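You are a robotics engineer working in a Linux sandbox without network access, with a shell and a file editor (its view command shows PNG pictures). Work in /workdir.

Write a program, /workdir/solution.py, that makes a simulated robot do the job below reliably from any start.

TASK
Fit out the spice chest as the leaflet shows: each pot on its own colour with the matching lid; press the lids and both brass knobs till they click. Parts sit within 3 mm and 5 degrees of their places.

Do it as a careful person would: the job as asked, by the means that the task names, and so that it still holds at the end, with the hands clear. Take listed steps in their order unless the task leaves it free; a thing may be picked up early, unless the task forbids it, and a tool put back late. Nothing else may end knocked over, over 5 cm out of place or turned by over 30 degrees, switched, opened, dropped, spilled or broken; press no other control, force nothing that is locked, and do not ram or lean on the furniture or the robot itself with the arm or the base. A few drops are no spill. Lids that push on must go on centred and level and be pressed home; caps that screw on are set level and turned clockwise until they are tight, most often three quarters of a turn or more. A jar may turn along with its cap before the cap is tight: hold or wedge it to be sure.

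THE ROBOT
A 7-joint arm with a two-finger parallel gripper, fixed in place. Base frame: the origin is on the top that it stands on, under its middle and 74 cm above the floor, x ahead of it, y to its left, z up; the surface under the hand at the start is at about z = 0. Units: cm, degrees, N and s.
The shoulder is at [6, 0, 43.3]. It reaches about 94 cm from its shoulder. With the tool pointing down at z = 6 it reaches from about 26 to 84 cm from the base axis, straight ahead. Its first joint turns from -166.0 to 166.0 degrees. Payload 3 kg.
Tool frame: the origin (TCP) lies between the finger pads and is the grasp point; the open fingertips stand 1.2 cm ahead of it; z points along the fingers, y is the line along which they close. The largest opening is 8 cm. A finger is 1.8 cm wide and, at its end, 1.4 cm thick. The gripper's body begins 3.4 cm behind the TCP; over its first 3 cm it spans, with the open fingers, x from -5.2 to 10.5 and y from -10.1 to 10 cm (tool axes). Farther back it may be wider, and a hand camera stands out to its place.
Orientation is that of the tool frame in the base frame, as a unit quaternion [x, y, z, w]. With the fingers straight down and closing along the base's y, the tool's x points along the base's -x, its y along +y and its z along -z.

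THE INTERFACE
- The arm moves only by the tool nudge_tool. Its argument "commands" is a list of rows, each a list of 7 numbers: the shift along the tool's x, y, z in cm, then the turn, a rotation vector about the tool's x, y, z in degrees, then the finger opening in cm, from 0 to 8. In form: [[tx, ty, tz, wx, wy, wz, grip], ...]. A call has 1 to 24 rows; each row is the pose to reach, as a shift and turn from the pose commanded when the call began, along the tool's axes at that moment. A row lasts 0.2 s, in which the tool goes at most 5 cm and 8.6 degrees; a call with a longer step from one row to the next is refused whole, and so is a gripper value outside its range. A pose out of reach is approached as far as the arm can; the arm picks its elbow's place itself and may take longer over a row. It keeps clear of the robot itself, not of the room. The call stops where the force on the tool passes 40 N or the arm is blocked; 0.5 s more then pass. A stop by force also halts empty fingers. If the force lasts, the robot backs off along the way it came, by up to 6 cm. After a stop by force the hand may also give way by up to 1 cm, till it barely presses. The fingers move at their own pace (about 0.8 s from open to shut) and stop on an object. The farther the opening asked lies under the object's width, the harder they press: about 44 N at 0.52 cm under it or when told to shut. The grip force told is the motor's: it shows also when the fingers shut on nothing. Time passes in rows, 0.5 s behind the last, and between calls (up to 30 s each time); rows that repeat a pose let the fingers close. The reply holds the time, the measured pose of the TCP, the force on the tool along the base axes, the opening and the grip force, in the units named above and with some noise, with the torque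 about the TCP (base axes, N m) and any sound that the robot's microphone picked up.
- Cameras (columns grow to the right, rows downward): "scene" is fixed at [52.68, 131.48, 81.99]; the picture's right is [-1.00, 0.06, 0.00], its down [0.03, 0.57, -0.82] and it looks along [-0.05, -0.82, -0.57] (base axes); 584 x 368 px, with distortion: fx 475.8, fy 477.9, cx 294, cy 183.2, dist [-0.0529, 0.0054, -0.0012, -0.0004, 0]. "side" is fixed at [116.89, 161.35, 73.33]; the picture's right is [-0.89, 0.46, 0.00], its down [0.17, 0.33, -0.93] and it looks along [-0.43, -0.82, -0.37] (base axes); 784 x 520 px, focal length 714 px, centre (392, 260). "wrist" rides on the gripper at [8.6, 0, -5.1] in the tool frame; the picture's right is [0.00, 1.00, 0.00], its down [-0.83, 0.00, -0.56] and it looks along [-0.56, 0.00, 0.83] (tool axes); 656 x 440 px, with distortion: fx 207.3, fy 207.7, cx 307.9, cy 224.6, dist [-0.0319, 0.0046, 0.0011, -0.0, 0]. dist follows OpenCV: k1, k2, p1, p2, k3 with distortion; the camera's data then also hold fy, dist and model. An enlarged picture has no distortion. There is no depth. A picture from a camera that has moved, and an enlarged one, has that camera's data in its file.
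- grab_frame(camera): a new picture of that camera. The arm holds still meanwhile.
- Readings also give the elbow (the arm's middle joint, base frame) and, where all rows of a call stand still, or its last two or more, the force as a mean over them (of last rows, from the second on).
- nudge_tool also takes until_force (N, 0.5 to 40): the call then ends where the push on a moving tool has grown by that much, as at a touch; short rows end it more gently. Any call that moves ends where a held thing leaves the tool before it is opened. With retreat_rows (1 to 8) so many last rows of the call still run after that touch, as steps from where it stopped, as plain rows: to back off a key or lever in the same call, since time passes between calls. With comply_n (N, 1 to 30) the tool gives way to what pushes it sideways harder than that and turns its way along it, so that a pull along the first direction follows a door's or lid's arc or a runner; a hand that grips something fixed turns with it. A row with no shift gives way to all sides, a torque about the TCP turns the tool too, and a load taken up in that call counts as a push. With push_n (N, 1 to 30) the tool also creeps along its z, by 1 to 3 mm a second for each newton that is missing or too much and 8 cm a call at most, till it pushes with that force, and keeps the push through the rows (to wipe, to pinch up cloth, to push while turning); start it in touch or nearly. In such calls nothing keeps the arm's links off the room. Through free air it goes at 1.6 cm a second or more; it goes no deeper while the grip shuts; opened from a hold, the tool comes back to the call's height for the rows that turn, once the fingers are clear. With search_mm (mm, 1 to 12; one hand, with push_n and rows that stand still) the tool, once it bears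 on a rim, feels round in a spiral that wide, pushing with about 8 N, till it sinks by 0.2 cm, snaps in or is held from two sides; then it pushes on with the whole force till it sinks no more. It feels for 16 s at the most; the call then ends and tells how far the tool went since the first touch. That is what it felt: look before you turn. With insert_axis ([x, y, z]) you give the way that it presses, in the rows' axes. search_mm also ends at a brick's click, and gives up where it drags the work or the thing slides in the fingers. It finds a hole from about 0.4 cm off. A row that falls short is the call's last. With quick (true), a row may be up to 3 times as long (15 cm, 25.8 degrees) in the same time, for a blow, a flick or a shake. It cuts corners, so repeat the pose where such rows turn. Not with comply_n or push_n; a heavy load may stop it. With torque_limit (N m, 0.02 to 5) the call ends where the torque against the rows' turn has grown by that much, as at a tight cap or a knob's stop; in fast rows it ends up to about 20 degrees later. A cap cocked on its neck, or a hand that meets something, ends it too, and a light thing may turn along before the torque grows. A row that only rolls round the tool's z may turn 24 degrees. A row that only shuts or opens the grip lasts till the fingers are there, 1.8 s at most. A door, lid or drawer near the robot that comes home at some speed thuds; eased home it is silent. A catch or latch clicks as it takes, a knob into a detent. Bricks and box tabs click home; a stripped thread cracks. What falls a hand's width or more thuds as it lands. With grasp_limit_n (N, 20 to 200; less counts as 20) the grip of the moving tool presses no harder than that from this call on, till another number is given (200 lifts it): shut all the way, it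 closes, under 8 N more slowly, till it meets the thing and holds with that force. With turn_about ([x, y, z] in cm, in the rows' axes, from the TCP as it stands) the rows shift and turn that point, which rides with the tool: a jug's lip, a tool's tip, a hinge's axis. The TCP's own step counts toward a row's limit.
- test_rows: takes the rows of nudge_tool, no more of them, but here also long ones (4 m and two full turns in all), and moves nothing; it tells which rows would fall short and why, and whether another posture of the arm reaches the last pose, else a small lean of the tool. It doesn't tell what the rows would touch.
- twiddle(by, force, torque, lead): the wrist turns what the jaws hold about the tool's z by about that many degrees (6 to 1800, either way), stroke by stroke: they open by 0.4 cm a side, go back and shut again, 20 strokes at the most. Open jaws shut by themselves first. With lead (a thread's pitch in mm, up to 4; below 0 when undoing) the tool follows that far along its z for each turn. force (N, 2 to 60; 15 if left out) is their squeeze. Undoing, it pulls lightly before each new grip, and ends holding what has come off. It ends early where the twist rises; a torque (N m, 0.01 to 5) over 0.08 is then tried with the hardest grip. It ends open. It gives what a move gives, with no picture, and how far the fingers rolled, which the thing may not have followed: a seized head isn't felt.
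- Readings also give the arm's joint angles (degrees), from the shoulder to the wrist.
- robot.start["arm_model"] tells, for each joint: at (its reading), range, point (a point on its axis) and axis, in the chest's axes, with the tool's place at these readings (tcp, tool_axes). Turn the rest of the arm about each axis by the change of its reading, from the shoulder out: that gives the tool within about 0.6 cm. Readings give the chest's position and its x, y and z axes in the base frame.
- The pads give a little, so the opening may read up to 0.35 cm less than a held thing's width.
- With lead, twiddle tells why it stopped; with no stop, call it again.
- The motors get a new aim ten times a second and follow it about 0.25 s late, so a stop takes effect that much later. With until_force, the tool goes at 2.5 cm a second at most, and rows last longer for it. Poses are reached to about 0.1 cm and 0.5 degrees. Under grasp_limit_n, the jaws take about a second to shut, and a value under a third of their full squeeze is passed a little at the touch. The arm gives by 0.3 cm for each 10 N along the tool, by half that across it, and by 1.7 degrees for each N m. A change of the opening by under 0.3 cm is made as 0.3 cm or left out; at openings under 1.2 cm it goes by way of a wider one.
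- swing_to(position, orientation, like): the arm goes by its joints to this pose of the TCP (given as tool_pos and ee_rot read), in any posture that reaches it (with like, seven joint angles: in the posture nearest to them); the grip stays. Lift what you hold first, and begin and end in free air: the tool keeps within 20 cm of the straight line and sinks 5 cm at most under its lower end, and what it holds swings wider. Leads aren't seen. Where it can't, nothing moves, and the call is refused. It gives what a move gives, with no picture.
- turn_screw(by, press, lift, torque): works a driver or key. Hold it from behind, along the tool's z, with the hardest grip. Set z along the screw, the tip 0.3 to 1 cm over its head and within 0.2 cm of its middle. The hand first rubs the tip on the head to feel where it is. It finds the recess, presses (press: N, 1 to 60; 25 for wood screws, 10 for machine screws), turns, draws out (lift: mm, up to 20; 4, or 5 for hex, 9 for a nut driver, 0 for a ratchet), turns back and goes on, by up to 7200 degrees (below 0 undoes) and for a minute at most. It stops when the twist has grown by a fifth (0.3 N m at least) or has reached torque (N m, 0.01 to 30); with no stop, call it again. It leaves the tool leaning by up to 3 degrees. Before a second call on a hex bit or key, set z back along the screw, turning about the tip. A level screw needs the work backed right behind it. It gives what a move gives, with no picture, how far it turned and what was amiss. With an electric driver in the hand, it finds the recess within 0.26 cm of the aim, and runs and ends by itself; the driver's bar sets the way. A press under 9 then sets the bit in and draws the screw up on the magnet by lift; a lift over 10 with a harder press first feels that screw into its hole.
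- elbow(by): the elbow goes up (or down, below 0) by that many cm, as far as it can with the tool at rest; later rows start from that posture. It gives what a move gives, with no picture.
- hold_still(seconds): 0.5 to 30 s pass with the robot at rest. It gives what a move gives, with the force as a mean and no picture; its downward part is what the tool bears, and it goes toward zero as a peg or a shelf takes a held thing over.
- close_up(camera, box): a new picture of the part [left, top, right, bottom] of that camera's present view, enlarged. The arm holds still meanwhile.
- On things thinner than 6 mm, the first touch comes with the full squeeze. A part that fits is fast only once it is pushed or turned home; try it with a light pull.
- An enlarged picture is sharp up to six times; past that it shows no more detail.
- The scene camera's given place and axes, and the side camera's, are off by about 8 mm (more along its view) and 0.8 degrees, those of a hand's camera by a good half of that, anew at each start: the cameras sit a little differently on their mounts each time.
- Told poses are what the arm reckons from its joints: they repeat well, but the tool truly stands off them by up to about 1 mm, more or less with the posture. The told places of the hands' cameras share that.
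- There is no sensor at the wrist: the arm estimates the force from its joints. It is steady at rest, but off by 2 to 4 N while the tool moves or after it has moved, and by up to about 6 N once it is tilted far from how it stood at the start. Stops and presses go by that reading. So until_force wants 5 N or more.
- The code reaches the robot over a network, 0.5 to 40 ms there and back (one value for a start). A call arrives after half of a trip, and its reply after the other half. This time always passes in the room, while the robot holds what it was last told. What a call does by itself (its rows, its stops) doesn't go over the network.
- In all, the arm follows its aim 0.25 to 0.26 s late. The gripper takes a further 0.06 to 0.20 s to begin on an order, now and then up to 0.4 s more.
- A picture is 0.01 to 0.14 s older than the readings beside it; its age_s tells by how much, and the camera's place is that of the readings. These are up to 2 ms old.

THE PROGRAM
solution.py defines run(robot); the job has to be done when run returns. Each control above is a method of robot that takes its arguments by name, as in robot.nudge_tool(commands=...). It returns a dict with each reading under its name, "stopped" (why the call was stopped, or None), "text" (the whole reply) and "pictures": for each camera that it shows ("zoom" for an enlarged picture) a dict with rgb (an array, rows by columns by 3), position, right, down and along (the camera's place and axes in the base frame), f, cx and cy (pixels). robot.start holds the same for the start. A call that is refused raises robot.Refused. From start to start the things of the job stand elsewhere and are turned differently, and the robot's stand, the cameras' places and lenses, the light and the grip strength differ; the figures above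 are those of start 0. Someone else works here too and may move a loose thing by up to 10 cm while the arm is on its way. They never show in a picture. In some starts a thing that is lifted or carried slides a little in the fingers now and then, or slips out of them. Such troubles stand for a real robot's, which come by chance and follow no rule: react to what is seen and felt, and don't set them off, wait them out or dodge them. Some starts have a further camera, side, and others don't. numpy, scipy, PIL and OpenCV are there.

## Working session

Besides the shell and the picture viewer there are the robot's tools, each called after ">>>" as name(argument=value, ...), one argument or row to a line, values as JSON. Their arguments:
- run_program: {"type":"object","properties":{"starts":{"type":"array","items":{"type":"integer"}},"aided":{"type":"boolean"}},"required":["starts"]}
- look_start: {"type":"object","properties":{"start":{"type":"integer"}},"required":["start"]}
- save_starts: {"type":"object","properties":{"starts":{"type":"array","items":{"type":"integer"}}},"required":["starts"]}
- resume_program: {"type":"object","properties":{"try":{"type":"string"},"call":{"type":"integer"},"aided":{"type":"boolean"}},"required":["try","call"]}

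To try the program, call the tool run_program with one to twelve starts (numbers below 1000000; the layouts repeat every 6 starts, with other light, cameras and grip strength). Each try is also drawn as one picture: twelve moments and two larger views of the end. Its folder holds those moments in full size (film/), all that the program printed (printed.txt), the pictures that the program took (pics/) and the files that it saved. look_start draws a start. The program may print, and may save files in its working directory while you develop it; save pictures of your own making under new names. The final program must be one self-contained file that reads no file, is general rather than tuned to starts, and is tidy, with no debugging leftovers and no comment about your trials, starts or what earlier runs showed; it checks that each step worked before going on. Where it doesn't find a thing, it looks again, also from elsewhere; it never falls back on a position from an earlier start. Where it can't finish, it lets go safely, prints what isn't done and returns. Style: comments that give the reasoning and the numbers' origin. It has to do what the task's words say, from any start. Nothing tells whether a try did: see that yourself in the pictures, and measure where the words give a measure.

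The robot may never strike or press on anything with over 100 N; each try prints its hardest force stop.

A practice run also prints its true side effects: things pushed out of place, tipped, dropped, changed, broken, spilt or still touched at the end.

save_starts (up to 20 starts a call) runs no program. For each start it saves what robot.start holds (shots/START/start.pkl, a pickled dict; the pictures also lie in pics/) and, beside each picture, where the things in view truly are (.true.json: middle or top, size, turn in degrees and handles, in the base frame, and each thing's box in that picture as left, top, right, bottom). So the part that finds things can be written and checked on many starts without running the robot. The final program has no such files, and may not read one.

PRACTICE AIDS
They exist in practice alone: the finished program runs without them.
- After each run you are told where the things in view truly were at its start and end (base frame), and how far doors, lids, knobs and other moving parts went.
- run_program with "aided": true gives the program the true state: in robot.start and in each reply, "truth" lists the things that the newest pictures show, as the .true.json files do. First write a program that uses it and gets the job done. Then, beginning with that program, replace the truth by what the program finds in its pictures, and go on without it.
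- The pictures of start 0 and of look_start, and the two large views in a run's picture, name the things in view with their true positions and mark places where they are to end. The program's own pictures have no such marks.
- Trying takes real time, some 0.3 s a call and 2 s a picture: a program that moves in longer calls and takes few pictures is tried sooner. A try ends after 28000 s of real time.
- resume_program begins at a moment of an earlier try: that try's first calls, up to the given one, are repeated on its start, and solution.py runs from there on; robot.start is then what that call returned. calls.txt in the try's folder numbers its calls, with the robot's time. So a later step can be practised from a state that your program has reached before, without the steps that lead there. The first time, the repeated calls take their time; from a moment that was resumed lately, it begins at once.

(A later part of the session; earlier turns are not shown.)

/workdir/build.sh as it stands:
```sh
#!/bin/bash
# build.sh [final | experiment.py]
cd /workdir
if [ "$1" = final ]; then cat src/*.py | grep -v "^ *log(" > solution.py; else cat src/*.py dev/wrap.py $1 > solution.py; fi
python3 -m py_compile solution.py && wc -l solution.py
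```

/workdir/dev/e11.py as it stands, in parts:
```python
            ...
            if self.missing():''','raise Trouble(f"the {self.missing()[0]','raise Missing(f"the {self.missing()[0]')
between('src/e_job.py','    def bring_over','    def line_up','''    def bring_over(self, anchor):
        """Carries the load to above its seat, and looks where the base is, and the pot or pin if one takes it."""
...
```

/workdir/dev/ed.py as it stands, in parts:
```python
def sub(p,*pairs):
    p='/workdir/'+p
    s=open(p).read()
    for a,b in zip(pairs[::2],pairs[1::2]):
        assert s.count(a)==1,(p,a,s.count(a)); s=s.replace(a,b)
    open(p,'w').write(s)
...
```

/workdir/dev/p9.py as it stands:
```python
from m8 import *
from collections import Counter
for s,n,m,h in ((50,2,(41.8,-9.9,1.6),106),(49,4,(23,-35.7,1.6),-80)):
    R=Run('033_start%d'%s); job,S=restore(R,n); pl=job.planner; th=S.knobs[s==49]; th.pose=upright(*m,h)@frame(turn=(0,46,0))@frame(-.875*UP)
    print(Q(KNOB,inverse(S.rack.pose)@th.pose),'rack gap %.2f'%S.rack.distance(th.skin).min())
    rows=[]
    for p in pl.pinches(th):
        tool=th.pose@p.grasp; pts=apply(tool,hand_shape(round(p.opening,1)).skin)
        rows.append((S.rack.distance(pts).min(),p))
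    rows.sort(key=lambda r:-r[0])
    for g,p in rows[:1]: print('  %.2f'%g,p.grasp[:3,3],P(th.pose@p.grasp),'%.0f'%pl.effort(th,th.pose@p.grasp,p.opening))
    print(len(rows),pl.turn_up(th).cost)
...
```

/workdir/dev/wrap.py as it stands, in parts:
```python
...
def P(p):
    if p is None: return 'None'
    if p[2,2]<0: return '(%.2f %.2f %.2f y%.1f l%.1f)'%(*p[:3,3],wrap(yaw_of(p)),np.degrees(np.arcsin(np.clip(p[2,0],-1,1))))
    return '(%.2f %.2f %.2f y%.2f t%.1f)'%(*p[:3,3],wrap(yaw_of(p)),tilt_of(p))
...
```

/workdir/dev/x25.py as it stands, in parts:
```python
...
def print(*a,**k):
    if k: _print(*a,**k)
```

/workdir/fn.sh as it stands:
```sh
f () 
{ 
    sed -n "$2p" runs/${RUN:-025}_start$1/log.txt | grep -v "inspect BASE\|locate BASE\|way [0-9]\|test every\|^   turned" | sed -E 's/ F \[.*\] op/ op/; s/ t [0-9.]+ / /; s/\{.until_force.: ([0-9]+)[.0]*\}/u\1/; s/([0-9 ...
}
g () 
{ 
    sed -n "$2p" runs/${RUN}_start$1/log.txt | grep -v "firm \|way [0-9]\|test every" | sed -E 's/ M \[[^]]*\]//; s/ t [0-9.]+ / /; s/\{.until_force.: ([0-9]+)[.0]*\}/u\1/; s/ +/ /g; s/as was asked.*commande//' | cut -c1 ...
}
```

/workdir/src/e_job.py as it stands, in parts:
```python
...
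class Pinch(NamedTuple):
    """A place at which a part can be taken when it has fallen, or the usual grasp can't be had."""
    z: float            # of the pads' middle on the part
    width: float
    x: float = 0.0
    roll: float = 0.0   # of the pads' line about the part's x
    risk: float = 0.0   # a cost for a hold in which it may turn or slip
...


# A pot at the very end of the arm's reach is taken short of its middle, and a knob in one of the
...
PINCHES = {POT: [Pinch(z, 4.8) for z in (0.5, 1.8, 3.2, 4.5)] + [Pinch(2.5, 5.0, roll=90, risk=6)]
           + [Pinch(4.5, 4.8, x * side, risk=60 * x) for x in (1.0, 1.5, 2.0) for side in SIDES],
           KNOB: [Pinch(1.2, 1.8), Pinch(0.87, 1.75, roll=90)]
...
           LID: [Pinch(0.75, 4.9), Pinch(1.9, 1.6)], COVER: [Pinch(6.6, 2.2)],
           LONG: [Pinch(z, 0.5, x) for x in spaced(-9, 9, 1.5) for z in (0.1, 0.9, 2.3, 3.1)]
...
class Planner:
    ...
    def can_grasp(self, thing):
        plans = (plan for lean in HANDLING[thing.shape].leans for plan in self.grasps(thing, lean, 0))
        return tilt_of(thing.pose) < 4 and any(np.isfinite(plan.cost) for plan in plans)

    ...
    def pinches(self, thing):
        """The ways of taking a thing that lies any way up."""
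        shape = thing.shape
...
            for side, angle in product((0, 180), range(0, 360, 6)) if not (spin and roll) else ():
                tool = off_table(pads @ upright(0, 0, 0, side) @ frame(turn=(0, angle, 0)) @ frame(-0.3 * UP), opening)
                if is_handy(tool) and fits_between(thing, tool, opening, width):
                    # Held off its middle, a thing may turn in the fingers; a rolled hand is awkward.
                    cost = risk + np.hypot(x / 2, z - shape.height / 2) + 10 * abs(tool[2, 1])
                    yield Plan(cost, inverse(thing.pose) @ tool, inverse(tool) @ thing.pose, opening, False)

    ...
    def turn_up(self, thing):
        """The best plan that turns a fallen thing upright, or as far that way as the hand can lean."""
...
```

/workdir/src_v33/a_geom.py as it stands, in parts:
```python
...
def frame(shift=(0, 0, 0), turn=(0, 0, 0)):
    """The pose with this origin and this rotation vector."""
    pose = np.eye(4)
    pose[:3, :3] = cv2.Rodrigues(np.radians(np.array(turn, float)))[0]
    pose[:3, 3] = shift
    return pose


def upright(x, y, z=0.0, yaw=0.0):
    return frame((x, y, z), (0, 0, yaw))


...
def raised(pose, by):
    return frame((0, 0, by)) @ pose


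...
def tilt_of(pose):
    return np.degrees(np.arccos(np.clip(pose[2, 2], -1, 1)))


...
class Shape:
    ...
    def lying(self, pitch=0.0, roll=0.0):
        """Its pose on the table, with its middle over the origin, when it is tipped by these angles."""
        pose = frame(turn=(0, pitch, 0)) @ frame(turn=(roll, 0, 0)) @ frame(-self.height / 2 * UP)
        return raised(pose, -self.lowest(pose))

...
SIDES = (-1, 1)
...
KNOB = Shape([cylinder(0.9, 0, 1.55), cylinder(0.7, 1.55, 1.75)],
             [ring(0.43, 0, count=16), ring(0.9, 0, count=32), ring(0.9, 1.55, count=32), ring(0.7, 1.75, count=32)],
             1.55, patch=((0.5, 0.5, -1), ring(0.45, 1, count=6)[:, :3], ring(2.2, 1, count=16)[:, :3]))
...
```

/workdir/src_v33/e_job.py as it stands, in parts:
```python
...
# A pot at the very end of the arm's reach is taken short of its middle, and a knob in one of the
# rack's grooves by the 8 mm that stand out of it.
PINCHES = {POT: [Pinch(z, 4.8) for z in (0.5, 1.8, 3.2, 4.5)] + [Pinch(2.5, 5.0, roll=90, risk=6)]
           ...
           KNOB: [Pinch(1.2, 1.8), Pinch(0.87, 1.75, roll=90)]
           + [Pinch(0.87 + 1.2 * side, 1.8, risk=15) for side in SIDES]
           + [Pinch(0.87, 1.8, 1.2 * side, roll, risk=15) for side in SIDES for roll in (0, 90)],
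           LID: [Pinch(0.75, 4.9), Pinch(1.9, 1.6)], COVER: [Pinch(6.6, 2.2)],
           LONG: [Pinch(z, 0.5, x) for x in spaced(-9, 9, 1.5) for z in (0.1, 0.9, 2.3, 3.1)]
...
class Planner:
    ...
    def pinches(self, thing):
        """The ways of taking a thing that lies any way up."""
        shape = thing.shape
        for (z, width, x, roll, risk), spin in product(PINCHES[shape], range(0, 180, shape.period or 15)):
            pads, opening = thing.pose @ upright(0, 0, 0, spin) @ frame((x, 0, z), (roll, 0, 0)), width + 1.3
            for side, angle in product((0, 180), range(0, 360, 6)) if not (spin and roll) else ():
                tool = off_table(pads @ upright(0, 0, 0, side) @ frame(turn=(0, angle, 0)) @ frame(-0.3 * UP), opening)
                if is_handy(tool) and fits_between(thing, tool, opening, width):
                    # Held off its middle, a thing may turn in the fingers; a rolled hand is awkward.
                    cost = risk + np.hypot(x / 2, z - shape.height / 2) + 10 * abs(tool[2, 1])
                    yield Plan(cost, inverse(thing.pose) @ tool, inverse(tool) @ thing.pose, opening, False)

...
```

```bash
cd /workdir && cat > /tmp/e.py <<'E'
import sys; sys.path.insert(0,'/workdir/dev')
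from ed import *
sub('src/e_job.py',
'''    risk: float = 0.0   # a cost for a hold in which it may turn or slip
''','''    risk: float = 0.0   # a cost for a hold in which it may turn or slip
    above: float = 0.0  # by how much the hand stays higher than that
''',
'''           + [Pinch(0.87 + 1.2 * side, 1.8, risk=15) for side in SIDES]
           + [Pinch(0.87, 1.8, 1.2 * side, roll, risk=15) for side in SIDES for roll in (0, 90)],
''','''           + [Pinch(0.87, 1.8, roll=roll, risk=15 * above, above=above) for above in (1.1, 1.3, 1.5) for roll in (0, 90)],
''',
'''# rack's grooves by the 8 mm that stand out of it.''','''# rack's grooves by what stands out of it.''',
'''        for (z, width, x, roll, risk), spin in product(PINCHES[shape], range(0, 180, shape.period or 15)):
            pads, opening = thing.pose @ upright(0, 0, 0, spin) @ frame((x, 0, z), (roll, 0, 0)), width + 1.3
''','''        for (z, width, x, roll, risk, above), spin in product(PINCHES[shape], range(0, 180, shape.period or 15)):
            pads = raised(thing.pose @ upright(0, 0, 0, spin) @ frame((x, 0, z), (roll, 0, 0)), above)
            opening = width + 1.3
''')
E
python3 /tmp/e.py; cat >> dev/p9.py <<'E'
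for pitch,yaw in [(90,0),(90,17),(90,90),(0,0),(180,0)]:
    th.pose=S.rack.pose@upright(2,2,.5,yaw)@KNOB.lying(pitch); t=time.time(); c=pl.can_grasp(th)
    p=pl.turn_up(th); print(pitch,yaw,c,'%.0f'%p.cost,p.seat is not None and (P(th.pose@p.grasp),'tilt %.0f'%tilt_of(p.seat)),'%.0fs'%(time.time()-t))
E
cd dev; sed -i 's/rows\[:4\]/rows[:1]/' p9.py; python3 p9.py; cd ..; export RUN=033; . ./fn.sh; f 50 722,742 150
```

```text
(0.9 -1.9 1.6 h74 e44 t46) rack gap -0.12
  0.67 [-1.3  -0.    2.11] (41.80 -9.91 3.40 y106.0 l-2.0) 1
488 18.980428967559295
(2.2 2.0 1.6 h-83 e44 t46) rack gap -0.12
  0.77 [-1.38  0.    1.94] (22.97 -35.51 3.33 y-80.0 l-38.0) inf
488 17.610248282417526
90 0 False 58 ('(22.83 -35.78 2.73 y-87.1 l24.0)', 'tilt 90') 9s
90 17 False 62 ('(22.82 -35.66 2.95 y19.9 l-0.0)', 'tilt 90') 11s
90 90 False 32 ('(22.83 -35.60 2.75 y-87.1 l-12.0)', 'tilt 25') 10s
0 0 True 4 ('(22.83 -35.66 2.00 y92.9 l-0.0)', 'tilt 0') 10s
180 0 False 91 ('(22.98 -35.65 3.14 y2.9 l30.0)', 'tilt 115') 16s
 same v291 0.9 turned 0.7 lead 0.4 free (39.6 -10.0 1.4 h152 e90 t0) rest (39.6 -10.0 1.4 h180 e90 t0) 0.98
 #517 nudge 16 u12 (40.0 -10.7 3.7 y-60.3 l35.0) op 3.2 0.5 row 16: touch as was asked; the commanded po 
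 #518 nudge 2 (41.6 -13.6 8.4 y-59.7 l35.0) op 3.1 0.1 
PLAN second knob (39.5 -10.0 0.5 y-0.0 t0.0) 7.6 (59.6 28.2 4.4 y99.0 t0.0) (59.7 28.3 6.6 y-140.9 l-20.0) (39.6 -10.1 2.6 y120.0 l-20.0)
 #519 nudge 1 (41.6 -13.6 8.5 y-59.7 l35.1) op 3.1 0.1 
 #520 swing 0 (40.7 -12.1 9.2 y120.1 l-19.8) op 3.1 0.0 [ -24 25 3 146 25 26 -166] 
 same v293 0.9 turned 0.6 lead 0.6 free (39.5 -10.0 1.3 h-70 e89 t1) rest (39.5 -10.1 1.4 h-91 e90 t0) 0.94
 #524 nudge 15 u12 (39.8 -10.5 3.9 y120.1 l-19.8) op 3.1 0.5 row 14: touch as was asked; the commanded po 
 #525 nudge 2 (40.7 -12.2 9.2 y120.0 l-20.1) op 3.1 0.1 
PLAN second knob (39.5 -10.0 0.5 y0.0 t0.0) 8.5 (59.6 28.2 4.4 y99.0 t0.0) (59.6 28.2 6.4 y-140.9 l-3.0) (39.5 -10.1 2.5 y120.0 l-3.0)
 #526 nudge 1 (40.7 -12.2 9.2 y120.0 l-20.3) op 3.1 0.0 
 #527 swing 0 (39.7 -10.3 9.4 y120.1 l-3.2) op 3.1 0.0 [ -18 23 4 158 20 2 -154] 
 same v295 0.9 turned 0.6 lead 0.7 free (39.5 -10.1 1.4 h-80 e90 t0) rest (39.5 -10.1 1.4 h-87 e90 t0) 0.95
 #531 nudge 14 u12 (39.6 -10.2 4.0 y121.5 l-3.2) op 3.1 0.1 row 13: touch as was asked; the commanded po 
 #532 nudge 2 (39.5 -10.3 9.4 y121.9 l-2.7) op 3.1 0.0 
TROUBLE second knob the fingers can't get round it (39.5 -10.3 9.4 y121.9 l-2.7) 3.19
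```

```bash
cd /workdir && ./build.sh
```

```text
2036 solution.py
```

>>> run_program(
  starts=[52,53,54,55,56,57,58,59,60,61,62,63],
)

```text
start 52: the program ran to its end; ended at 1087 s after 702 calls; force stops 0; side effects: none; picture: runs/034_start52/film.png
truly, at the start (base frame, cm): teak chest base middle [48.8, 20.3, 3.0], turned -135.0 degrees; long divider middle [42.1, -13.3, 2.1], turned -145.0 degrees; short divider middle [37.5, -6.7, 2.1], turned -145.0 degrees; short divider middle [39.8, -10.0, 2.1], turned -145.0 degrees; brown spice pot middle [77.8, 45.1, 2.5], turned -119.0 degrees; red spice pot middle [73.4, 36.3, 2.5], turned -104.0 degrees; yellow spice pot middle [53.1, 41.7, 2.5], turned -144.0 degrees; green spice pot middle [59.4, 38.0, 2.5], turned -135.0 degrees; black spice pot middle [67.0, 41.4, 2.5], turned -138.0 degrees; chest cover middle [63.3, 10.5, 3.9], turned -139.0 degrees; white spice pot middle [64.1, 50.7, 2.5], turned -133.0 degrees; red pot lid middle [18.6, 14.1, 1.1], turned -167.0 degrees; brown pot lid middle [35.6, 26.8, 1.1], turned -168.0 degrees; white pot lid middle [32.6, 0.2, 1.1], turned -130.0 degrees; green pot lid middle [24.9, 3.2, 1.1], turned -113.0 degrees; black pot lid middle [39.3, 4.2, 1.1], turned -132.0 degrees
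truly, at the end (base frame, cm): teak chest base middle [48.7, 20.4, 3.0], turned -135.0 degrees; long divider middle [48.7, 20.4, 3.6], turned -135.0 degrees; short divider middle [51.0, 22.7, 3.6], turned -45.0 degrees; short divider middle [46.4, 18.1, 3.6], turned -45.0 degrees; brown spice pot middle [46.5, 13.5, 4.5], turned 61.0 degrees; red spice pot middle [55.7, 22.7, 4.5], turned -133.0 degrees; yellow spice pot middle [51.1, 18.2, 4.5], turned 156.0 degrees; green spice pot middle [46.4, 22.8, 4.5], turned -120.0 degrees; black spice pot middle [41.8, 18.2, 4.5], turned -78.0 degrees; chest cover middle [48.7, 20.4, 8.1], turned -135.0 degrees; white spice pot middle [51.2, 27.4, 4.5], turned -134.0 degrees; red pot lid middle [55.7, 22.7, 7.5], turned -166.0 degrees; brown pot lid middle [46.5, 13.5, 7.5], turned -79.0 degrees; white pot lid middle [51.2, 27.4, 7.5], turned -86.0 degrees; green pot lid middle [46.4, 22.8, 7.5], turned -84.0 degrees; black pot lid middle [41.8, 18.2, 7.5], turned -131.0 degrees
cover: things aren't as they were last seen
The spice chest is fitted out.

start 53: the program ran to its end; ended at 1056 s after 681 calls; force stops 0; side effects: none; picture: runs/034_start53/film.png
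truly, at the start (base frame, cm): teak chest base middle [50.2, -18.6, 3.0], turned 172.0 degrees; long divider middle [21.8, -40.3, 2.1], turned -176.0 degrees; short divider middle [21.2, -32.4, 2.1], turned -176.0 degrees; short divider middle [21.5, -36.3, 2.1], turned -176.0 degrees; brown spice pot middle [82.3, -26.1, 2.5], turned 176.0 degrees; red spice pot middle [76.1, -35.4, 2.5], turned -160.0 degrees; yellow spice pot middle [69.5, -8.9, 2.5], turned -171.0 degrees; green spice pot middle [72.5, -24.1, 2.5], turned 179.0 degrees; black spice pot middle [78.5, -11.7, 2.5], turned -160.0 degrees; chest cover middle [54.4, -38.8, 3.9], turned 171.0 degrees; white spice pot middle [86.9, -5.5, 2.5], turned -176.0 degrees; red pot lid middle [23.1, -7.7, 1.1], turned -169.0 degrees; brown pot lid middle [38.4, -3.2, 1.1], turned -143.0 degrees; white pot lid middle [22.6, -25.3, 1.1], turned -164.0 degrees; green pot lid middle [22.9, -15.9, 1.1], turned 164.0 degrees; black pot lid middle [29.8, -22.9, 1.1], turned 180.0 degrees
truly, at the end (base frame, cm): teak chest base middle [50.2, -18.6, 3.0], turned 172.0 degrees; long divider middle [50.2, -18.6, 3.6], turned 172.0 degrees; short divider middle [47.0, -18.2, 3.6], turned -98.0 degrees; short divider middle [53.4, -19.1, 3.6], turned -98.0 degrees; brown spice pot middle [43.4, -21.0, 4.5], turned 19.0 degrees; red spice pot middle [56.2, -22.7, 4.5], turned 177.0 degrees; yellow spice pot middle [49.8, -21.8, 4.5], turned 151.0 degrees; green spice pot middle [50.6, -15.3, 4.5], turned -158.0 degrees; black spice pot middle [44.3, -14.5, 4.5], turned -107.0 degrees; chest cover middle [50.2, -18.6, 8.1], turned 172.0 degrees; white spice pot middle [57.3, -16.2, 4.5], turned 57.0 degrees; red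 pot lid middle [56.2, -22.7, 7.5], turned -177.0 degrees; brown pot lid middle [43.4, -21.0, 7.5], turned -151.0 degrees; white pot lid middle [57.3, -16.2, 7.5], turned -112.0 degrees; green pot lid middle [50.6, -15.3, 7.5], turned -158.0 degrees; black pot lid middle [44.3, -14.5, 7.5], turned 172.0 degrees
first short divider: it has slid in the fingers
The spice chest is fitted out.

start 54: the program ran to its end; ended at 1007 s after 675 calls; force stops 0; side effects: none; picture: runs/034_start54/film.png
truly, at the start (base frame, cm): teak chest base middle [50.6, 21.3, 3.0], turned -138.0 degrees; long divider middle [49.3, -14.1, 2.1], turned -144.0 degrees; short divider middle [44.7, -7.6, 2.1], turned -144.0 degrees; short divider middle [47.0, -10.9, 2.1], turned -144.0 degrees; brown spice pot middle [83.3, 31.0, 2.5], turned -164.0 degrees; red spice pot middle [76.9, 23.7, 2.5], turned -171.0 degrees; yellow spice pot middle [59.3, 40.9, 2.5], turned -132.0 degrees; green spice pot middle [68.7, 30.7, 2.5], turned -132.0 degrees; black spice pot middle [67.2, 43.1, 2.5], turned -133.0 degrees; chest cover middle [63.6, 7.5, 3.9], turned -134.0 degrees; white spice pot middle [57.6, 54.1, 2.5], turned -165.0 degrees; red pot lid middle [21.1, 0.1, 1.1], turned -111.0 degrees; brown pot lid middle [29.5, 23.9, 1.1], turned -163.0 degrees; white pot lid middle [30.0, -2.5, 1.1], turned -136.0 degrees; green pot lid middle [26.7, 6.8, 1.1], turned -140.0 degrees; black pot lid middle [37.3, 5.7, 1.1], turned -169.0 degrees
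truly, at the end (base frame, cm): teak chest base middle [50.6, 21.3, 3.0], turned -138.0 degrees; long divider middle [50.6, 21.3, 3.6], turned -138.0 degrees; short divider middle [53.0, 23.5, 3.6], turned -48.0 degrees; short divider middle [48.2, 19.1, 3.6], turned -48.0 degrees; brown spice pot middle [48.1, 14.5, 4.5], turned 32.0 degrees; red spice pot middle [57.6, 23.3, 4.5], turned 171.0 degrees; yellow spice pot middle [52.9, 18.9, 4.5], turned -165.0 degrees; green spice pot middle [48.5, 23.8, 4.5], turned -104.0 degrees; black spice pot middle [43.7, 19.4, 4.5], turned -91.0 degrees; chest cover middle [50.6, 21.3, 8.1], turned -138.0 degrees; white spice pot middle [53.3, 28.2, 4.5], turned -169.0 degrees; red pot lid middle [57.6, 23.3, 7.5], turned -84.0 degrees; brown pot lid middle [48.1, 14.5, 7.5], turned -166.0 degrees; white pot lid middle [53.3, 28.2, 7.5], turned -94.0 degrees; green pot lid middle [48.5, 23.8, 7.5], turned -113.0 degrees; black pot lid middle [43.7, 19.4, 7.5], turned -158.0 degrees
long divider: it has slid in the fingers
The spice chest is fitted out.

start 55: the program ran to its end; ended at 1381 s after 845 calls; force stops 0; side effects: none; picture: runs/034_start55/film.png
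truly, at the start (base frame, cm): teak chest base middle [40.4, -20.5, 3.0], turned -179.0 degrees; long divider middle [21.1, -41.3, 2.1], turned -178.0 degrees; short divider middle [20.7, -33.3, 2.1], turned -178.0 degrees; short divider middle [20.9, -37.3, 2.1], turned -178.0 degrees; brown spice pot middle [78.9, -31.6, 2.5], turned -164.0 degrees; red spice pot middle [69.9, -31.3, 2.5], turned -166.0 degrees; yellow spice pot middle [56.0, -3.0, 2.5], turned -161.0 degrees; green spice pot middle [60.8, -16.1, 2.5], turned 178.0 degrees; black spice pot middle [68.7, -9.9, 2.5], turned -179.0 degrees; chest cover middle [50.7, -38.2, 3.9], turned 180.0 degrees; white spice pot middle [79.6, -15.2, 2.5], turned 153.0 degrees; red pot lid middle [17.1, -6.3, 1.1], turned -171.0 degrees; brown pot lid middle [28.5, -5.9, 1.1], turned 174.0 degrees; white pot lid middle [10.6, -27.4, 1.1], turned -167.0 degrees; green pot lid middle [17.7, -14.6, 1.1], turned -143.0 degrees; black pot lid middle [20.8, -23.9, 1.1], turned -174.0 degrees
truly, at the end (base frame, cm): teak chest base middle [40.4, -20.5, 3.0], turned -179.0 degrees; long divider middle [40.5, -20.5, 3.6], turned 1.0 degrees; short divider middle [43.7, -20.5, 3.6], turned -89.0 degrees; short divider middle [37.2, -20.6, 3.6], turned 91.0 degrees; brown spice pot middle [34.2, -24.0, 4.5], turned 18.0 degrees; red spice pot middle [47.1, -23.6, 4.5], turned 180.0 degrees; yellow spice pot middle [40.6, -23.7, 4.5], turned 156.0 degrees; green spice pot middle [40.3, -17.2, 4.5], turned -171.0 degrees; black spice pot middle [34.1, -17.4, 4.5], turned 121.0 degrees; chest cover middle [40.4, -20.5, 8.1], turned -179.0 degrees; white spice pot middle [47.1, -17.1, 4.5], turned 169.0 degrees; red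 pot lid middle [47.1, -23.6, 7.5], turned 161.0 degrees; brown pot lid middle [34.2, -24.0, 7.5], turned 165.0 degrees; white pot lid middle [47.1, -17.1, 7.5], turned -107.0 degrees; green pot lid middle [40.3, -17.2, 7.5], turned -112.0 degrees; black pot lid middle [34.1, -17.4, 7.5], turned 173.0 degrees
long divider: it has slid in the fingers
black pot: it slipped out of the fingers
green pot: things aren't as they were last seen
first knob: it slipped out of the fingers
second knob: it slipped out of the fingers
second knob: things aren't as they were last seen
The spice chest is fitted out.

start 56: the program ran to its end; ended at 1048 s after 674 calls; force stops 0; side effects: none; picture: runs/034_start56/film.png
truly, at the start (base frame, cm): teak chest base middle [49.7, 20.6, 3.0], turned -141.0 degrees; long divider middle [42.4, -12.4, 2.1], turned -148.0 degrees; short divider middle [38.2, -5.6, 2.1], turned -148.0 degrees; short divider middle [40.3, -9.0, 2.1], turned -148.0 degrees; brown spice pot middle [79.6, 41.7, 2.5], turned -165.0 degrees; red spice pot middle [76.7, 25.5, 2.5], turned -120.0 degrees; yellow spice pot middle [60.1, 39.8, 2.5], turned -133.0 degrees; green spice pot middle [64.1, 33.3, 2.5], turned -148.0 degrees; black spice pot middle [53.0, 47.9, 2.5], turned -105.0 degrees; chest cover middle [64.9, 7.9, 3.9], turned -137.0 degrees; white spice pot middle [61.2, 54.8, 2.5], turned -130.0 degrees; red pot lid middle [19.4, 0.3, 1.1], turned -148.0 degrees; brown pot lid middle [31.9, 26.0, 1.1], turned -164.0 degrees; white pot lid middle [33.4, -0.2, 1.1], turned -124.0 degrees; green pot lid middle [20.1, 11.2, 1.1], turned -170.0 degrees; black pot lid middle [36.9, 6.3, 1.1], turned -131.0 degrees
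truly, at the end (base frame, cm): teak chest base middle [49.7, 20.6, 3.0], turned -141.0 degrees; long divider middle [49.7, 20.6, 3.6], turned -141.0 degrees; short divider middle [52.3, 22.7, 3.6], turned -51.0 degrees; short divider middle [47.2, 18.6, 3.6], turned -51.0 degrees; brown spice pot middle [46.7, 14.1, 4.5], turned 9.0 degrees; red spice pot middle [56.9, 22.2, 4.5], turned -140.0 degrees; yellow spice pot middle [51.8, 18.2, 4.5], turned 176.0 degrees; green spice pot middle [47.6, 23.2, 4.5], turned -139.0 degrees; black spice pot middle [42.6, 19.1, 4.5], turned -65.0 degrees; chest cover middle [49.6, 20.6, 8.1], turned -141.0 degrees; white spice pot middle [52.8, 27.3, 4.5], turned -135.0 degrees; red pot lid middle [56.9, 22.2, 7.5], turned -123.0 degrees; brown pot lid middle [46.7, 14.1, 7.5], turned -63.0 degrees; white pot lid middle [52.8, 27.3, 7.5], turned -85.0 degrees; green pot lid middle [47.6, 23.2, 7.5], turned -161.0 degrees; black pot lid middle [42.6, 19.1, 7.5], turned -123.0 degrees
brown lid: things aren't as they were last seen
The spice chest is fitted out.

start 57: the program ran to its end; ended at 1127 s after 696 calls; force stops 0; side effects: none; picture: runs/034_start57/film.png
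truly, at the start (base frame, cm): teak chest base middle [48.2, 20.8, 3.0], turned -139.0 degrees; long divider middle [41.9, -13.7, 2.1], turned -136.0 degrees; short divider middle [36.3, -8.0, 2.1], turned -136.0 degrees; short divider middle [39.1, -10.8, 2.1], turned -136.0 degrees; brown spice pot middle [82.6, 31.7, 2.5], turned -140.0 degrees; red spice pot middle [70.9, 38.0, 2.5], turned -140.0 degrees; yellow spice pot middle [47.2, 37.9, 2.5], turned -134.0 degrees; green spice pot middle [61.4, 37.4, 2.5], turned -125.0 degrees; black spice pot middle [56.8, 49.2, 2.5], turned -113.0 degrees; chest cover middle [65.3, 7.7, 3.9], turned -133.0 degrees; white spice pot middle [72.2, 54.3, 2.5], turned -159.0 degrees; red pot lid middle [20.4, -2.0, 1.1], turned -111.0 degrees; brown pot lid middle [30.8, 11.2, 1.1], turned -125.0 degrees; white pot lid middle [33.6, 0.0, 1.1], turned -136.0 degrees; green pot lid middle [27.2, 21.6, 1.1], turned -156.0 degrees; black pot lid middle [38.7, 4.4, 1.1], turned -135.0 degrees
truly, at the end (base frame, cm): teak chest base middle [48.2, 20.8, 3.0], turned -139.0 degrees; long divider middle [48.1, 20.8, 3.6], turned -139.0 degrees; short divider middle [50.6, 23.0, 3.6], turned -49.0 degrees; short divider middle [45.7, 18.6, 3.6], turned -49.0 degrees; brown spice pot middle [45.5, 14.1, 4.5], turned 52.0 degrees; red spice pot middle [55.2, 22.7, 4.5], turned -174.0 degrees; yellow spice pot middle [50.4, 18.5, 4.5], turned 178.0 degrees; green spice pot middle [46.1, 23.4, 4.5], turned -129.0 degrees; black spice pot middle [41.2, 19.0, 4.5], turned -71.0 degrees; chest cover middle [48.1, 20.8, 8.1], turned -138.0 degrees; white spice pot middle [50.9, 27.6, 4.5], turned 62.0 degrees; red pot lid middle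 [55.2, 22.7, 7.5], turned -70.0 degrees; brown pot lid middle [45.5, 14.1, 7.5], turned -143.0 degrees; white pot lid middle [50.9, 27.6, 7.5], turned -95.0 degrees; green pot lid middle [46.1, 23.4, 7.5], turned -146.0 degrees; black pot lid middle [41.2, 19.0, 7.5], turned -153.0 degrees
long divider: it has slid in the fingers
The spice chest is fitted out.

start 58: the program ran to its end; ended at 1048 s after 629 calls; force stops 0; side effects: none; picture: runs/034_start58/film.png
truly, at the start (base frame, cm): teak chest base middle [48.8, 20.3, 3.0], turned -135.0 degrees; long divider middle [42.1, -13.3, 2.1], turned -145.0 degrees; short divider middle [37.5, -6.7, 2.1], turned -145.0 degrees; short divider middle [39.8, -10.0, 2.1], turned -145.0 degrees; brown spice pot middle [77.8, 45.0, 2.5], turned -119.0 degrees; red spice pot middle [73.4, 36.2, 2.5], turned -104.0 degrees; yellow spice pot middle [53.2, 41.7, 2.5], turned -144.0 degrees; green spice pot middle [59.4, 37.9, 2.5], turned -135.0 degrees; black spice pot middle [67.0, 41.4, 2.5], turned -138.0 degrees; chest cover middle [63.3, 10.5, 3.9], turned -139.0 degrees; white spice pot middle [64.1, 50.7, 2.5], turned -134.0 degrees; red pot lid middle [18.6, 14.1, 1.1], turned -167.0 degrees; brown pot lid middle [35.6, 26.7, 1.1], turned -168.0 degrees; white pot lid middle [32.6, 0.2, 1.1], turned -131.0 degrees; green pot lid middle [24.9, 3.1, 1.1], turned -113.0 degrees; black pot lid middle [39.3, 4.2, 1.1], turned -132.0 degrees
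truly, at the end (base frame, cm): teak chest base middle [48.8, 20.3, 3.0], turned -135.0 degrees; long divider middle [48.8, 20.3, 3.6], turned -135.0 degrees; short divider middle [51.1, 22.7, 3.6], turned -45.0 degrees; short divider middle [46.5, 18.1, 3.6], turned -45.0 degrees; brown spice pot middle [46.6, 13.5, 4.5], turned 61.0 degrees; red spice pot middle [55.7, 22.6, 4.5], turned -134.0 degrees; yellow spice pot middle [51.2, 18.1, 4.5], turned 156.0 degrees; green spice pot middle [46.5, 22.7, 4.5], turned -120.0 degrees; black spice pot middle [41.9, 18.1, 4.5], turned -79.0 degrees; chest cover middle [48.8, 20.3, 8.1], turned -135.0 degrees; white spice pot middle [51.2, 27.3, 4.5], turned -133.0 degrees; red pot lid middle [55.7, 22.6, 7.5], turned -166.0 degrees; brown pot lid middle [46.6, 13.5, 7.5], turned -79.0 degrees; white pot lid middle [51.2, 27.3, 7.5], turned -85.0 degrees; green pot lid middle [46.5, 22.7, 7.5], turned -84.0 degrees; black pot lid middle [41.9, 18.1, 7.5], turned -131.0 degrees
second knob: there is no clear way
Not done: second knob

start 59: the program ran to its end; ended at 1014 s after 651 calls; force stops 0; side effects: none; picture: runs/034_start59/film.png
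truly, at the start (base frame, cm): teak chest base middle [50.2, -18.6, 3.0], turned 172.0 degrees; long divider middle [21.8, -40.3, 2.1], turned -176.0 degrees; short divider middle [21.2, -32.4, 2.1], turned -176.0 degrees; short divider middle [21.5, -36.3, 2.1], turned -176.0 degrees; brown spice pot middle [82.3, -26.1, 2.5], turned 176.0 degrees; red spice pot middle [76.1, -35.4, 2.5], turned -160.0 degrees; yellow spice pot middle [69.5, -8.9, 2.5], turned -171.0 degrees; green spice pot middle [72.5, -24.1, 2.5], turned 179.0 degrees; black spice pot middle [78.5, -11.7, 2.5], turned -160.0 degrees; chest cover middle [54.4, -38.8, 3.9], turned 171.0 degrees; white spice pot middle [86.9, -5.5, 2.5], turned -176.0 degrees; red pot lid middle [23.1, -7.7, 1.1], turned -169.0 degrees; brown pot lid middle [38.4, -3.2, 1.1], turned -143.0 degrees; white pot lid middle [22.6, -25.3, 1.1], turned -164.0 degrees; green pot lid middle [22.9, -15.9, 1.1], turned 164.0 degrees; black pot lid middle [29.8, -22.9, 1.1], turned 180.0 degrees
truly, at the end (base frame, cm): teak chest base middle [50.2, -18.6, 3.0], turned 172.0 degrees; long divider middle [50.2, -18.6, 3.6], turned 172.0 degrees; short divider middle [47.0, -18.2, 3.6], turned -98.0 degrees; short divider middle [53.4, -19.0, 3.6], turned -98.0 degrees; brown spice pot middle [43.3, -21.0, 4.5], turned 19.0 degrees; red spice pot middle [56.2, -22.7, 4.5], turned 179.0 degrees; yellow spice pot middle [49.9, -21.8, 4.5], turned 151.0 degrees; green spice pot middle [50.7, -15.3, 4.5], turned -158.0 degrees; black spice pot middle [44.2, -14.4, 4.5], turned -108.0 degrees; chest cover middle [50.1, -18.6, 8.1], turned 172.0 degrees; white spice pot middle [57.2, -16.2, 4.5], turned 72.0 degrees; red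 pot lid middle [56.2, -22.7, 7.5], turned -176.0 degrees; brown pot lid middle [43.3, -21.0, 7.5], turned -150.0 degrees; white pot lid middle [57.2, -16.2, 7.5], turned -112.0 degrees; green pot lid middle [50.7, -15.3, 7.5], turned -159.0 degrees; black pot lid middle [44.2, -14.4, 7.5], turned 172.0 degrees
The spice chest is fitted out.

start 60: the program ran to its end; ended at 942 s after 613 calls; force stops 0; side effects: none; picture: runs/034_start60/film.png
truly, at the start (base frame, cm): teak chest base middle [50.6, 21.3, 3.0], turned -138.0 degrees; long divider middle [49.4, -14.1, 2.1], turned -144.0 degrees; short divider middle [44.7, -7.6, 2.1], turned -144.0 degrees; short divider middle [47.0, -10.8, 2.1], turned -144.0 degrees; brown spice pot middle [83.3, 31.0, 2.5], turned -164.0 degrees; red spice pot middle [76.9, 23.7, 2.5], turned -171.0 degrees; yellow spice pot middle [59.3, 40.9, 2.5], turned -132.0 degrees; green spice pot middle [68.7, 30.7, 2.5], turned -132.0 degrees; black spice pot middle [67.2, 43.1, 2.5], turned -133.0 degrees; chest cover middle [63.6, 7.5, 3.9], turned -134.0 degrees; white spice pot middle [57.6, 54.1, 2.5], turned -165.0 degrees; red pot lid middle [21.1, 0.2, 1.1], turned -111.0 degrees; brown pot lid middle [29.5, 23.9, 1.1], turned -163.0 degrees; white pot lid middle [30.0, -2.4, 1.1], turned -136.0 degrees; green pot lid middle [26.7, 6.8, 1.1], turned -140.0 degrees; black pot lid middle [37.3, 5.7, 1.1], turned -169.0 degrees
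truly, at the end (base frame, cm): teak chest base middle [50.6, 21.3, 3.0], turned -138.0 degrees; long divider middle [50.6, 21.3, 3.6], turned -138.0 degrees; short divider middle [53.0, 23.5, 3.6], turned -48.0 degrees; short divider middle [48.2, 19.1, 3.6], turned -48.0 degrees; brown spice pot middle [48.1, 14.5, 4.5], turned 28.0 degrees; red spice pot middle [57.6, 23.3, 4.5], turned 171.0 degrees; yellow spice pot middle [52.8, 18.9, 4.5], turned -163.0 degrees; green spice pot middle [48.4, 23.7, 4.5], turned -104.0 degrees; black spice pot middle [43.6, 19.4, 4.5], turned -91.0 degrees; chest cover middle [50.7, 21.3, 8.1], turned -138.0 degrees; white spice pot middle [53.3, 28.2, 4.5], turned -168.0 degrees; red pot lid middle [57.6, 23.3, 7.5], turned -79.0 degrees; brown pot lid middle [48.1, 14.5, 7.5], turned -166.0 degrees; white pot lid middle [53.3, 28.2, 7.5], turned -94.0 degrees; green pot lid middle [48.4, 23.7, 7.5], turned -113.0 degrees; black pot lid middle [43.6, 19.4, 7.5], turned -160.0 degrees
The spice chest is fitted out.

start 61: the program ran to its end; ended at 1221 s after 806 calls; force stops 0; side effects: none; picture: runs/034_start61/film.png
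truly, at the start (base frame, cm): teak chest base middle [40.4, -20.5, 3.0], turned -179.0 degrees; long divider middle [21.1, -41.3, 2.1], turned -178.0 degrees; short divider middle [20.7, -33.3, 2.1], turned -178.0 degrees; short divider middle [20.9, -37.3, 2.1], turned -178.0 degrees; brown spice pot middle [78.9, -31.6, 2.5], turned -164.0 degrees; red spice pot middle [69.9, -31.3, 2.5], turned -166.0 degrees; yellow spice pot middle [56.0, -3.0, 2.5], turned -161.0 degrees; green spice pot middle [60.8, -16.1, 2.5], turned 178.0 degrees; black spice pot middle [68.7, -9.9, 2.5], turned -179.0 degrees; chest cover middle [50.7, -38.2, 3.9], turned 180.0 degrees; white spice pot middle [79.6, -15.2, 2.5], turned 153.0 degrees; red pot lid middle [17.1, -6.3, 1.1], turned -171.0 degrees; brown pot lid middle [28.5, -5.9, 1.1], turned 174.0 degrees; white pot lid middle [10.6, -27.4, 1.1], turned -167.0 degrees; green pot lid middle [17.7, -14.6, 1.1], turned -143.0 degrees; black pot lid middle [20.8, -23.9, 1.1], turned -174.0 degrees
truly, at the end (base frame, cm): teak chest base middle [40.5, -20.5, 3.0], turned -179.0 degrees; long divider middle [40.5, -20.5, 3.6], turned -179.0 degrees; short divider middle [37.2, -20.6, 3.6], turned 91.0 degrees; short divider middle [43.7, -20.3, 3.6], turned -89.0 degrees; brown spice pot middle [34.2, -23.9, 4.5], turned 17.0 degrees; red spice pot middle [47.0, -23.6, 4.5], turned -180.0 degrees; yellow spice pot middle [40.7, -23.7, 4.5], turned 155.0 degrees; green spice pot middle [40.5, -17.1, 4.5], turned -166.0 degrees; black spice pot middle [33.9, -17.4, 4.5], turned 140.0 degrees; chest cover middle [40.5, -20.5, 8.1], turned -179.0 degrees; white spice pot middle [47.1, -17.0, 4.5], turned 169.0 degrees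; red pot lid middle [47.0, -23.6, 7.5], turned 161.0 degrees; brown pot lid middle [34.2, -23.9, 7.5], turned 160.0 degrees; white pot lid middle [47.1, -17.0, 7.5], turned -106.0 degrees; green pot lid middle [40.5, -17.1, 7.5], turned -112.0 degrees; black pot lid middle [33.9, -17.4, 7.5], turned 173.0 degrees
long divider: it has slid in the fingers
black pot: things aren't as they were last seen
cover: it slipped out of the fingers
The spice chest is fitted out.

start 62: the program ran to its end; ended at 965 s after 620 calls; force stops 0; side effects: none; picture: runs/034_start62/film.png
truly, at the start (base frame, cm): teak chest base middle [49.7, 20.6, 3.0], turned -141.0 degrees; long divider middle [42.4, -12.4, 2.1], turned -148.0 degrees; short divider middle [38.2, -5.6, 2.1], turned -148.0 degrees; short divider middle [40.3, -9.0, 2.1], turned -148.0 degrees; brown spice pot middle [79.6, 41.7, 2.5], turned -165.0 degrees; red spice pot middle [76.7, 25.5, 2.5], turned -120.0 degrees; yellow spice pot middle [60.1, 39.8, 2.5], turned -133.0 degrees; green spice pot middle [64.1, 33.2, 2.5], turned -148.0 degrees; black spice pot middle [53.0, 47.9, 2.5], turned -105.0 degrees; chest cover middle [64.9, 7.9, 3.9], turned -137.0 degrees; white spice pot middle [61.2, 54.8, 2.5], turned -130.0 degrees; red pot lid middle [19.4, 0.3, 1.1], turned -148.0 degrees; brown pot lid middle [31.9, 26.0, 1.1], turned -164.0 degrees; white pot lid middle [33.4, -0.2, 1.1], turned -124.0 degrees; green pot lid middle [20.1, 11.2, 1.1], turned -170.0 degrees; black pot lid middle [36.9, 6.3, 1.1], turned -131.0 degrees
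truly, at the end (base frame, cm): teak chest base middle [49.7, 20.6, 3.0], turned -141.0 degrees; long divider middle [49.7, 20.6, 3.6], turned -141.0 degrees; short divider middle [52.3, 22.6, 3.6], turned -51.0 degrees; short divider middle [47.2, 18.5, 3.6], turned -51.0 degrees; brown spice pot middle [46.8, 14.0, 4.5], turned 10.0 degrees; red spice pot middle [56.9, 22.2, 4.5], turned -140.0 degrees; yellow spice pot middle [51.9, 18.1, 4.5], turned 176.0 degrees; green spice pot middle [47.7, 23.1, 4.5], turned -139.0 degrees; black spice pot middle [42.7, 19.1, 4.5], turned -66.0 degrees; chest cover middle [49.7, 20.6, 8.1], turned -141.0 degrees; white spice pot middle [52.7, 27.2, 4.5], turned -136.0 degrees; red pot lid middle [56.9, 22.2, 7.5], turned -124.0 degrees; brown pot lid middle [46.8, 14.0, 7.5], turned -80.0 degrees; white pot lid middle [52.7, 27.2, 7.5], turned -85.0 degrees; green pot lid middle [47.7, 23.1, 7.5], turned -161.0 degrees; black pot lid middle [42.7, 19.1, 7.5], turned -122.0 degrees
The spice chest is fitted out.

start 63: the program ran to its end; ended at 1080 s after 675 calls; force stops 0; side effects: none; picture: runs/034_start63/film.png
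truly, at the start (base frame, cm): teak chest base middle [48.1, 20.8, 3.0], turned -139.0 degrees; long divider middle [41.9, -13.7, 2.1], turned -136.0 degrees; short divider middle [36.3, -7.9, 2.1], turned -136.0 degrees; short divider middle [39.1, -10.8, 2.1], turned -136.0 degrees; brown spice pot middle [82.6, 31.8, 2.5], turned -140.0 degrees; red spice pot middle [70.9, 38.0, 2.5], turned -140.0 degrees; yellow spice pot middle [47.2, 38.0, 2.5], turned -134.0 degrees; green spice pot middle [61.4, 37.5, 2.5], turned -125.0 degrees; black spice pot middle [56.8, 49.2, 2.5], turned -113.0 degrees; chest cover middle [65.3, 7.7, 3.9], turned -133.0 degrees; white spice pot middle [72.2, 54.4, 2.5], turned -159.0 degrees; red pot lid middle [20.4, -1.9, 1.1], turned -111.0 degrees; brown pot lid middle [30.8, 11.2, 1.1], turned -125.0 degrees; white pot lid middle [33.6, 0.0, 1.1], turned -136.0 degrees; green pot lid middle [27.2, 21.6, 1.1], turned -156.0 degrees; black pot lid middle [38.7, 4.4, 1.1], turned -135.0 degrees
truly, at the end (base frame, cm): teak chest base middle [48.1, 20.8, 3.0], turned -139.0 degrees; long divider middle [48.1, 20.8, 3.6], turned -139.0 degrees; short divider middle [50.6, 23.0, 3.6], turned -49.0 degrees; short divider middle [45.7, 18.7, 3.6], turned -49.0 degrees; brown spice pot middle [45.5, 14.1, 4.5], turned 52.0 degrees; red spice pot middle [55.4, 22.8, 4.5], turned -174.0 degrees; yellow spice pot middle [50.4, 18.5, 4.5], turned 178.0 degrees; green spice pot middle [46.1, 23.3, 4.5], turned -128.0 degrees; black spice pot middle [41.0, 19.1, 4.5], turned -71.0 degrees; chest cover middle [48.2, 20.8, 8.1], turned -139.0 degrees; white spice pot middle [50.9, 27.6, 4.5], turned 62.0 degrees; red pot lid middle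 [55.4, 22.8, 7.5], turned -70.0 degrees; brown pot lid middle [45.5, 14.1, 7.5], turned -143.0 degrees; white pot lid middle [50.9, 27.6, 7.5], turned -95.0 degrees; green pot lid middle [46.1, 23.3, 7.5], turned -144.0 degrees; black pot lid middle [41.0, 19.1, 7.5], turned -153.0 degrees
The spice chest is fitted out.
```

```bash
cd /workdir; ls; ls runs/034_start58; grep -n "no clear way" runs/034_start58/log.txt | head -5; wc -l src/*.py; cat build.sh
```

```text
__pycache__
build.sh
dev
ev
final_v31.py
fn.sh
lg
mont.py
pics
runs
sh
shots
sm
solution.py
src
src_v17
src_v23
src_v27
src_v31
src_v33
start0
tr.py
calls.txt
film
film.png
fits.pkl
log.txt
pics
printed.txt
solution.py
state604.pkl
state605.pkl
state606.pkl
state607.pkl
state608.pkl
state609.pkl
state610.pkl
state611.pkl
state612.pkl
state613.pkl
state614.pkl
state615.pkl
texts.txt
views000.pkl
views020.pkl
views040.pkl
views060.pkl
views080.pkl
views100.pkl
views120.pkl
views140.pkl
views160.pkl
views180.pkl
views200.pkl
views220.pkl
views240.pkl
views260.pkl
808:TROUBLE second knob there is no clear way (21.14 7.69 6.30 y15.0 l54.0) 1.68
810:TROUBLE second knob there is no clear way (21.10 7.66 13.30 y15.0 l54.0) 1.68
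812:TROUBLE second knob there is no clear way (21.10 7.70 20.33 y15.0 l54.1) 1.68
814:TROUBLE second knob there is no clear way (21.11 7.70 20.30 y15.0 l54.1) 1.68
816:TROUBLE second knob there is no clear way (21.11 7.70 20.30 y15.0 l54.1) 1.68
   371 src/a_geom.py
   416 src/b_vision.py
   206 src/c_arm.py
   357 src/d_scene.py
   469 src/e_job.py
   146 src/f_job.py
  1965 total
#!/bin/bash
# build.sh [final | experiment.py]
cd /workdir
if [ "$1" = final ]; then cat src/*.py | grep -v "^ *log(" > solution.py; else cat src/*.py dev/wrap.py $1 > solution.py; fi
python3 -m py_compile solution.py && wc -l solution.py
```

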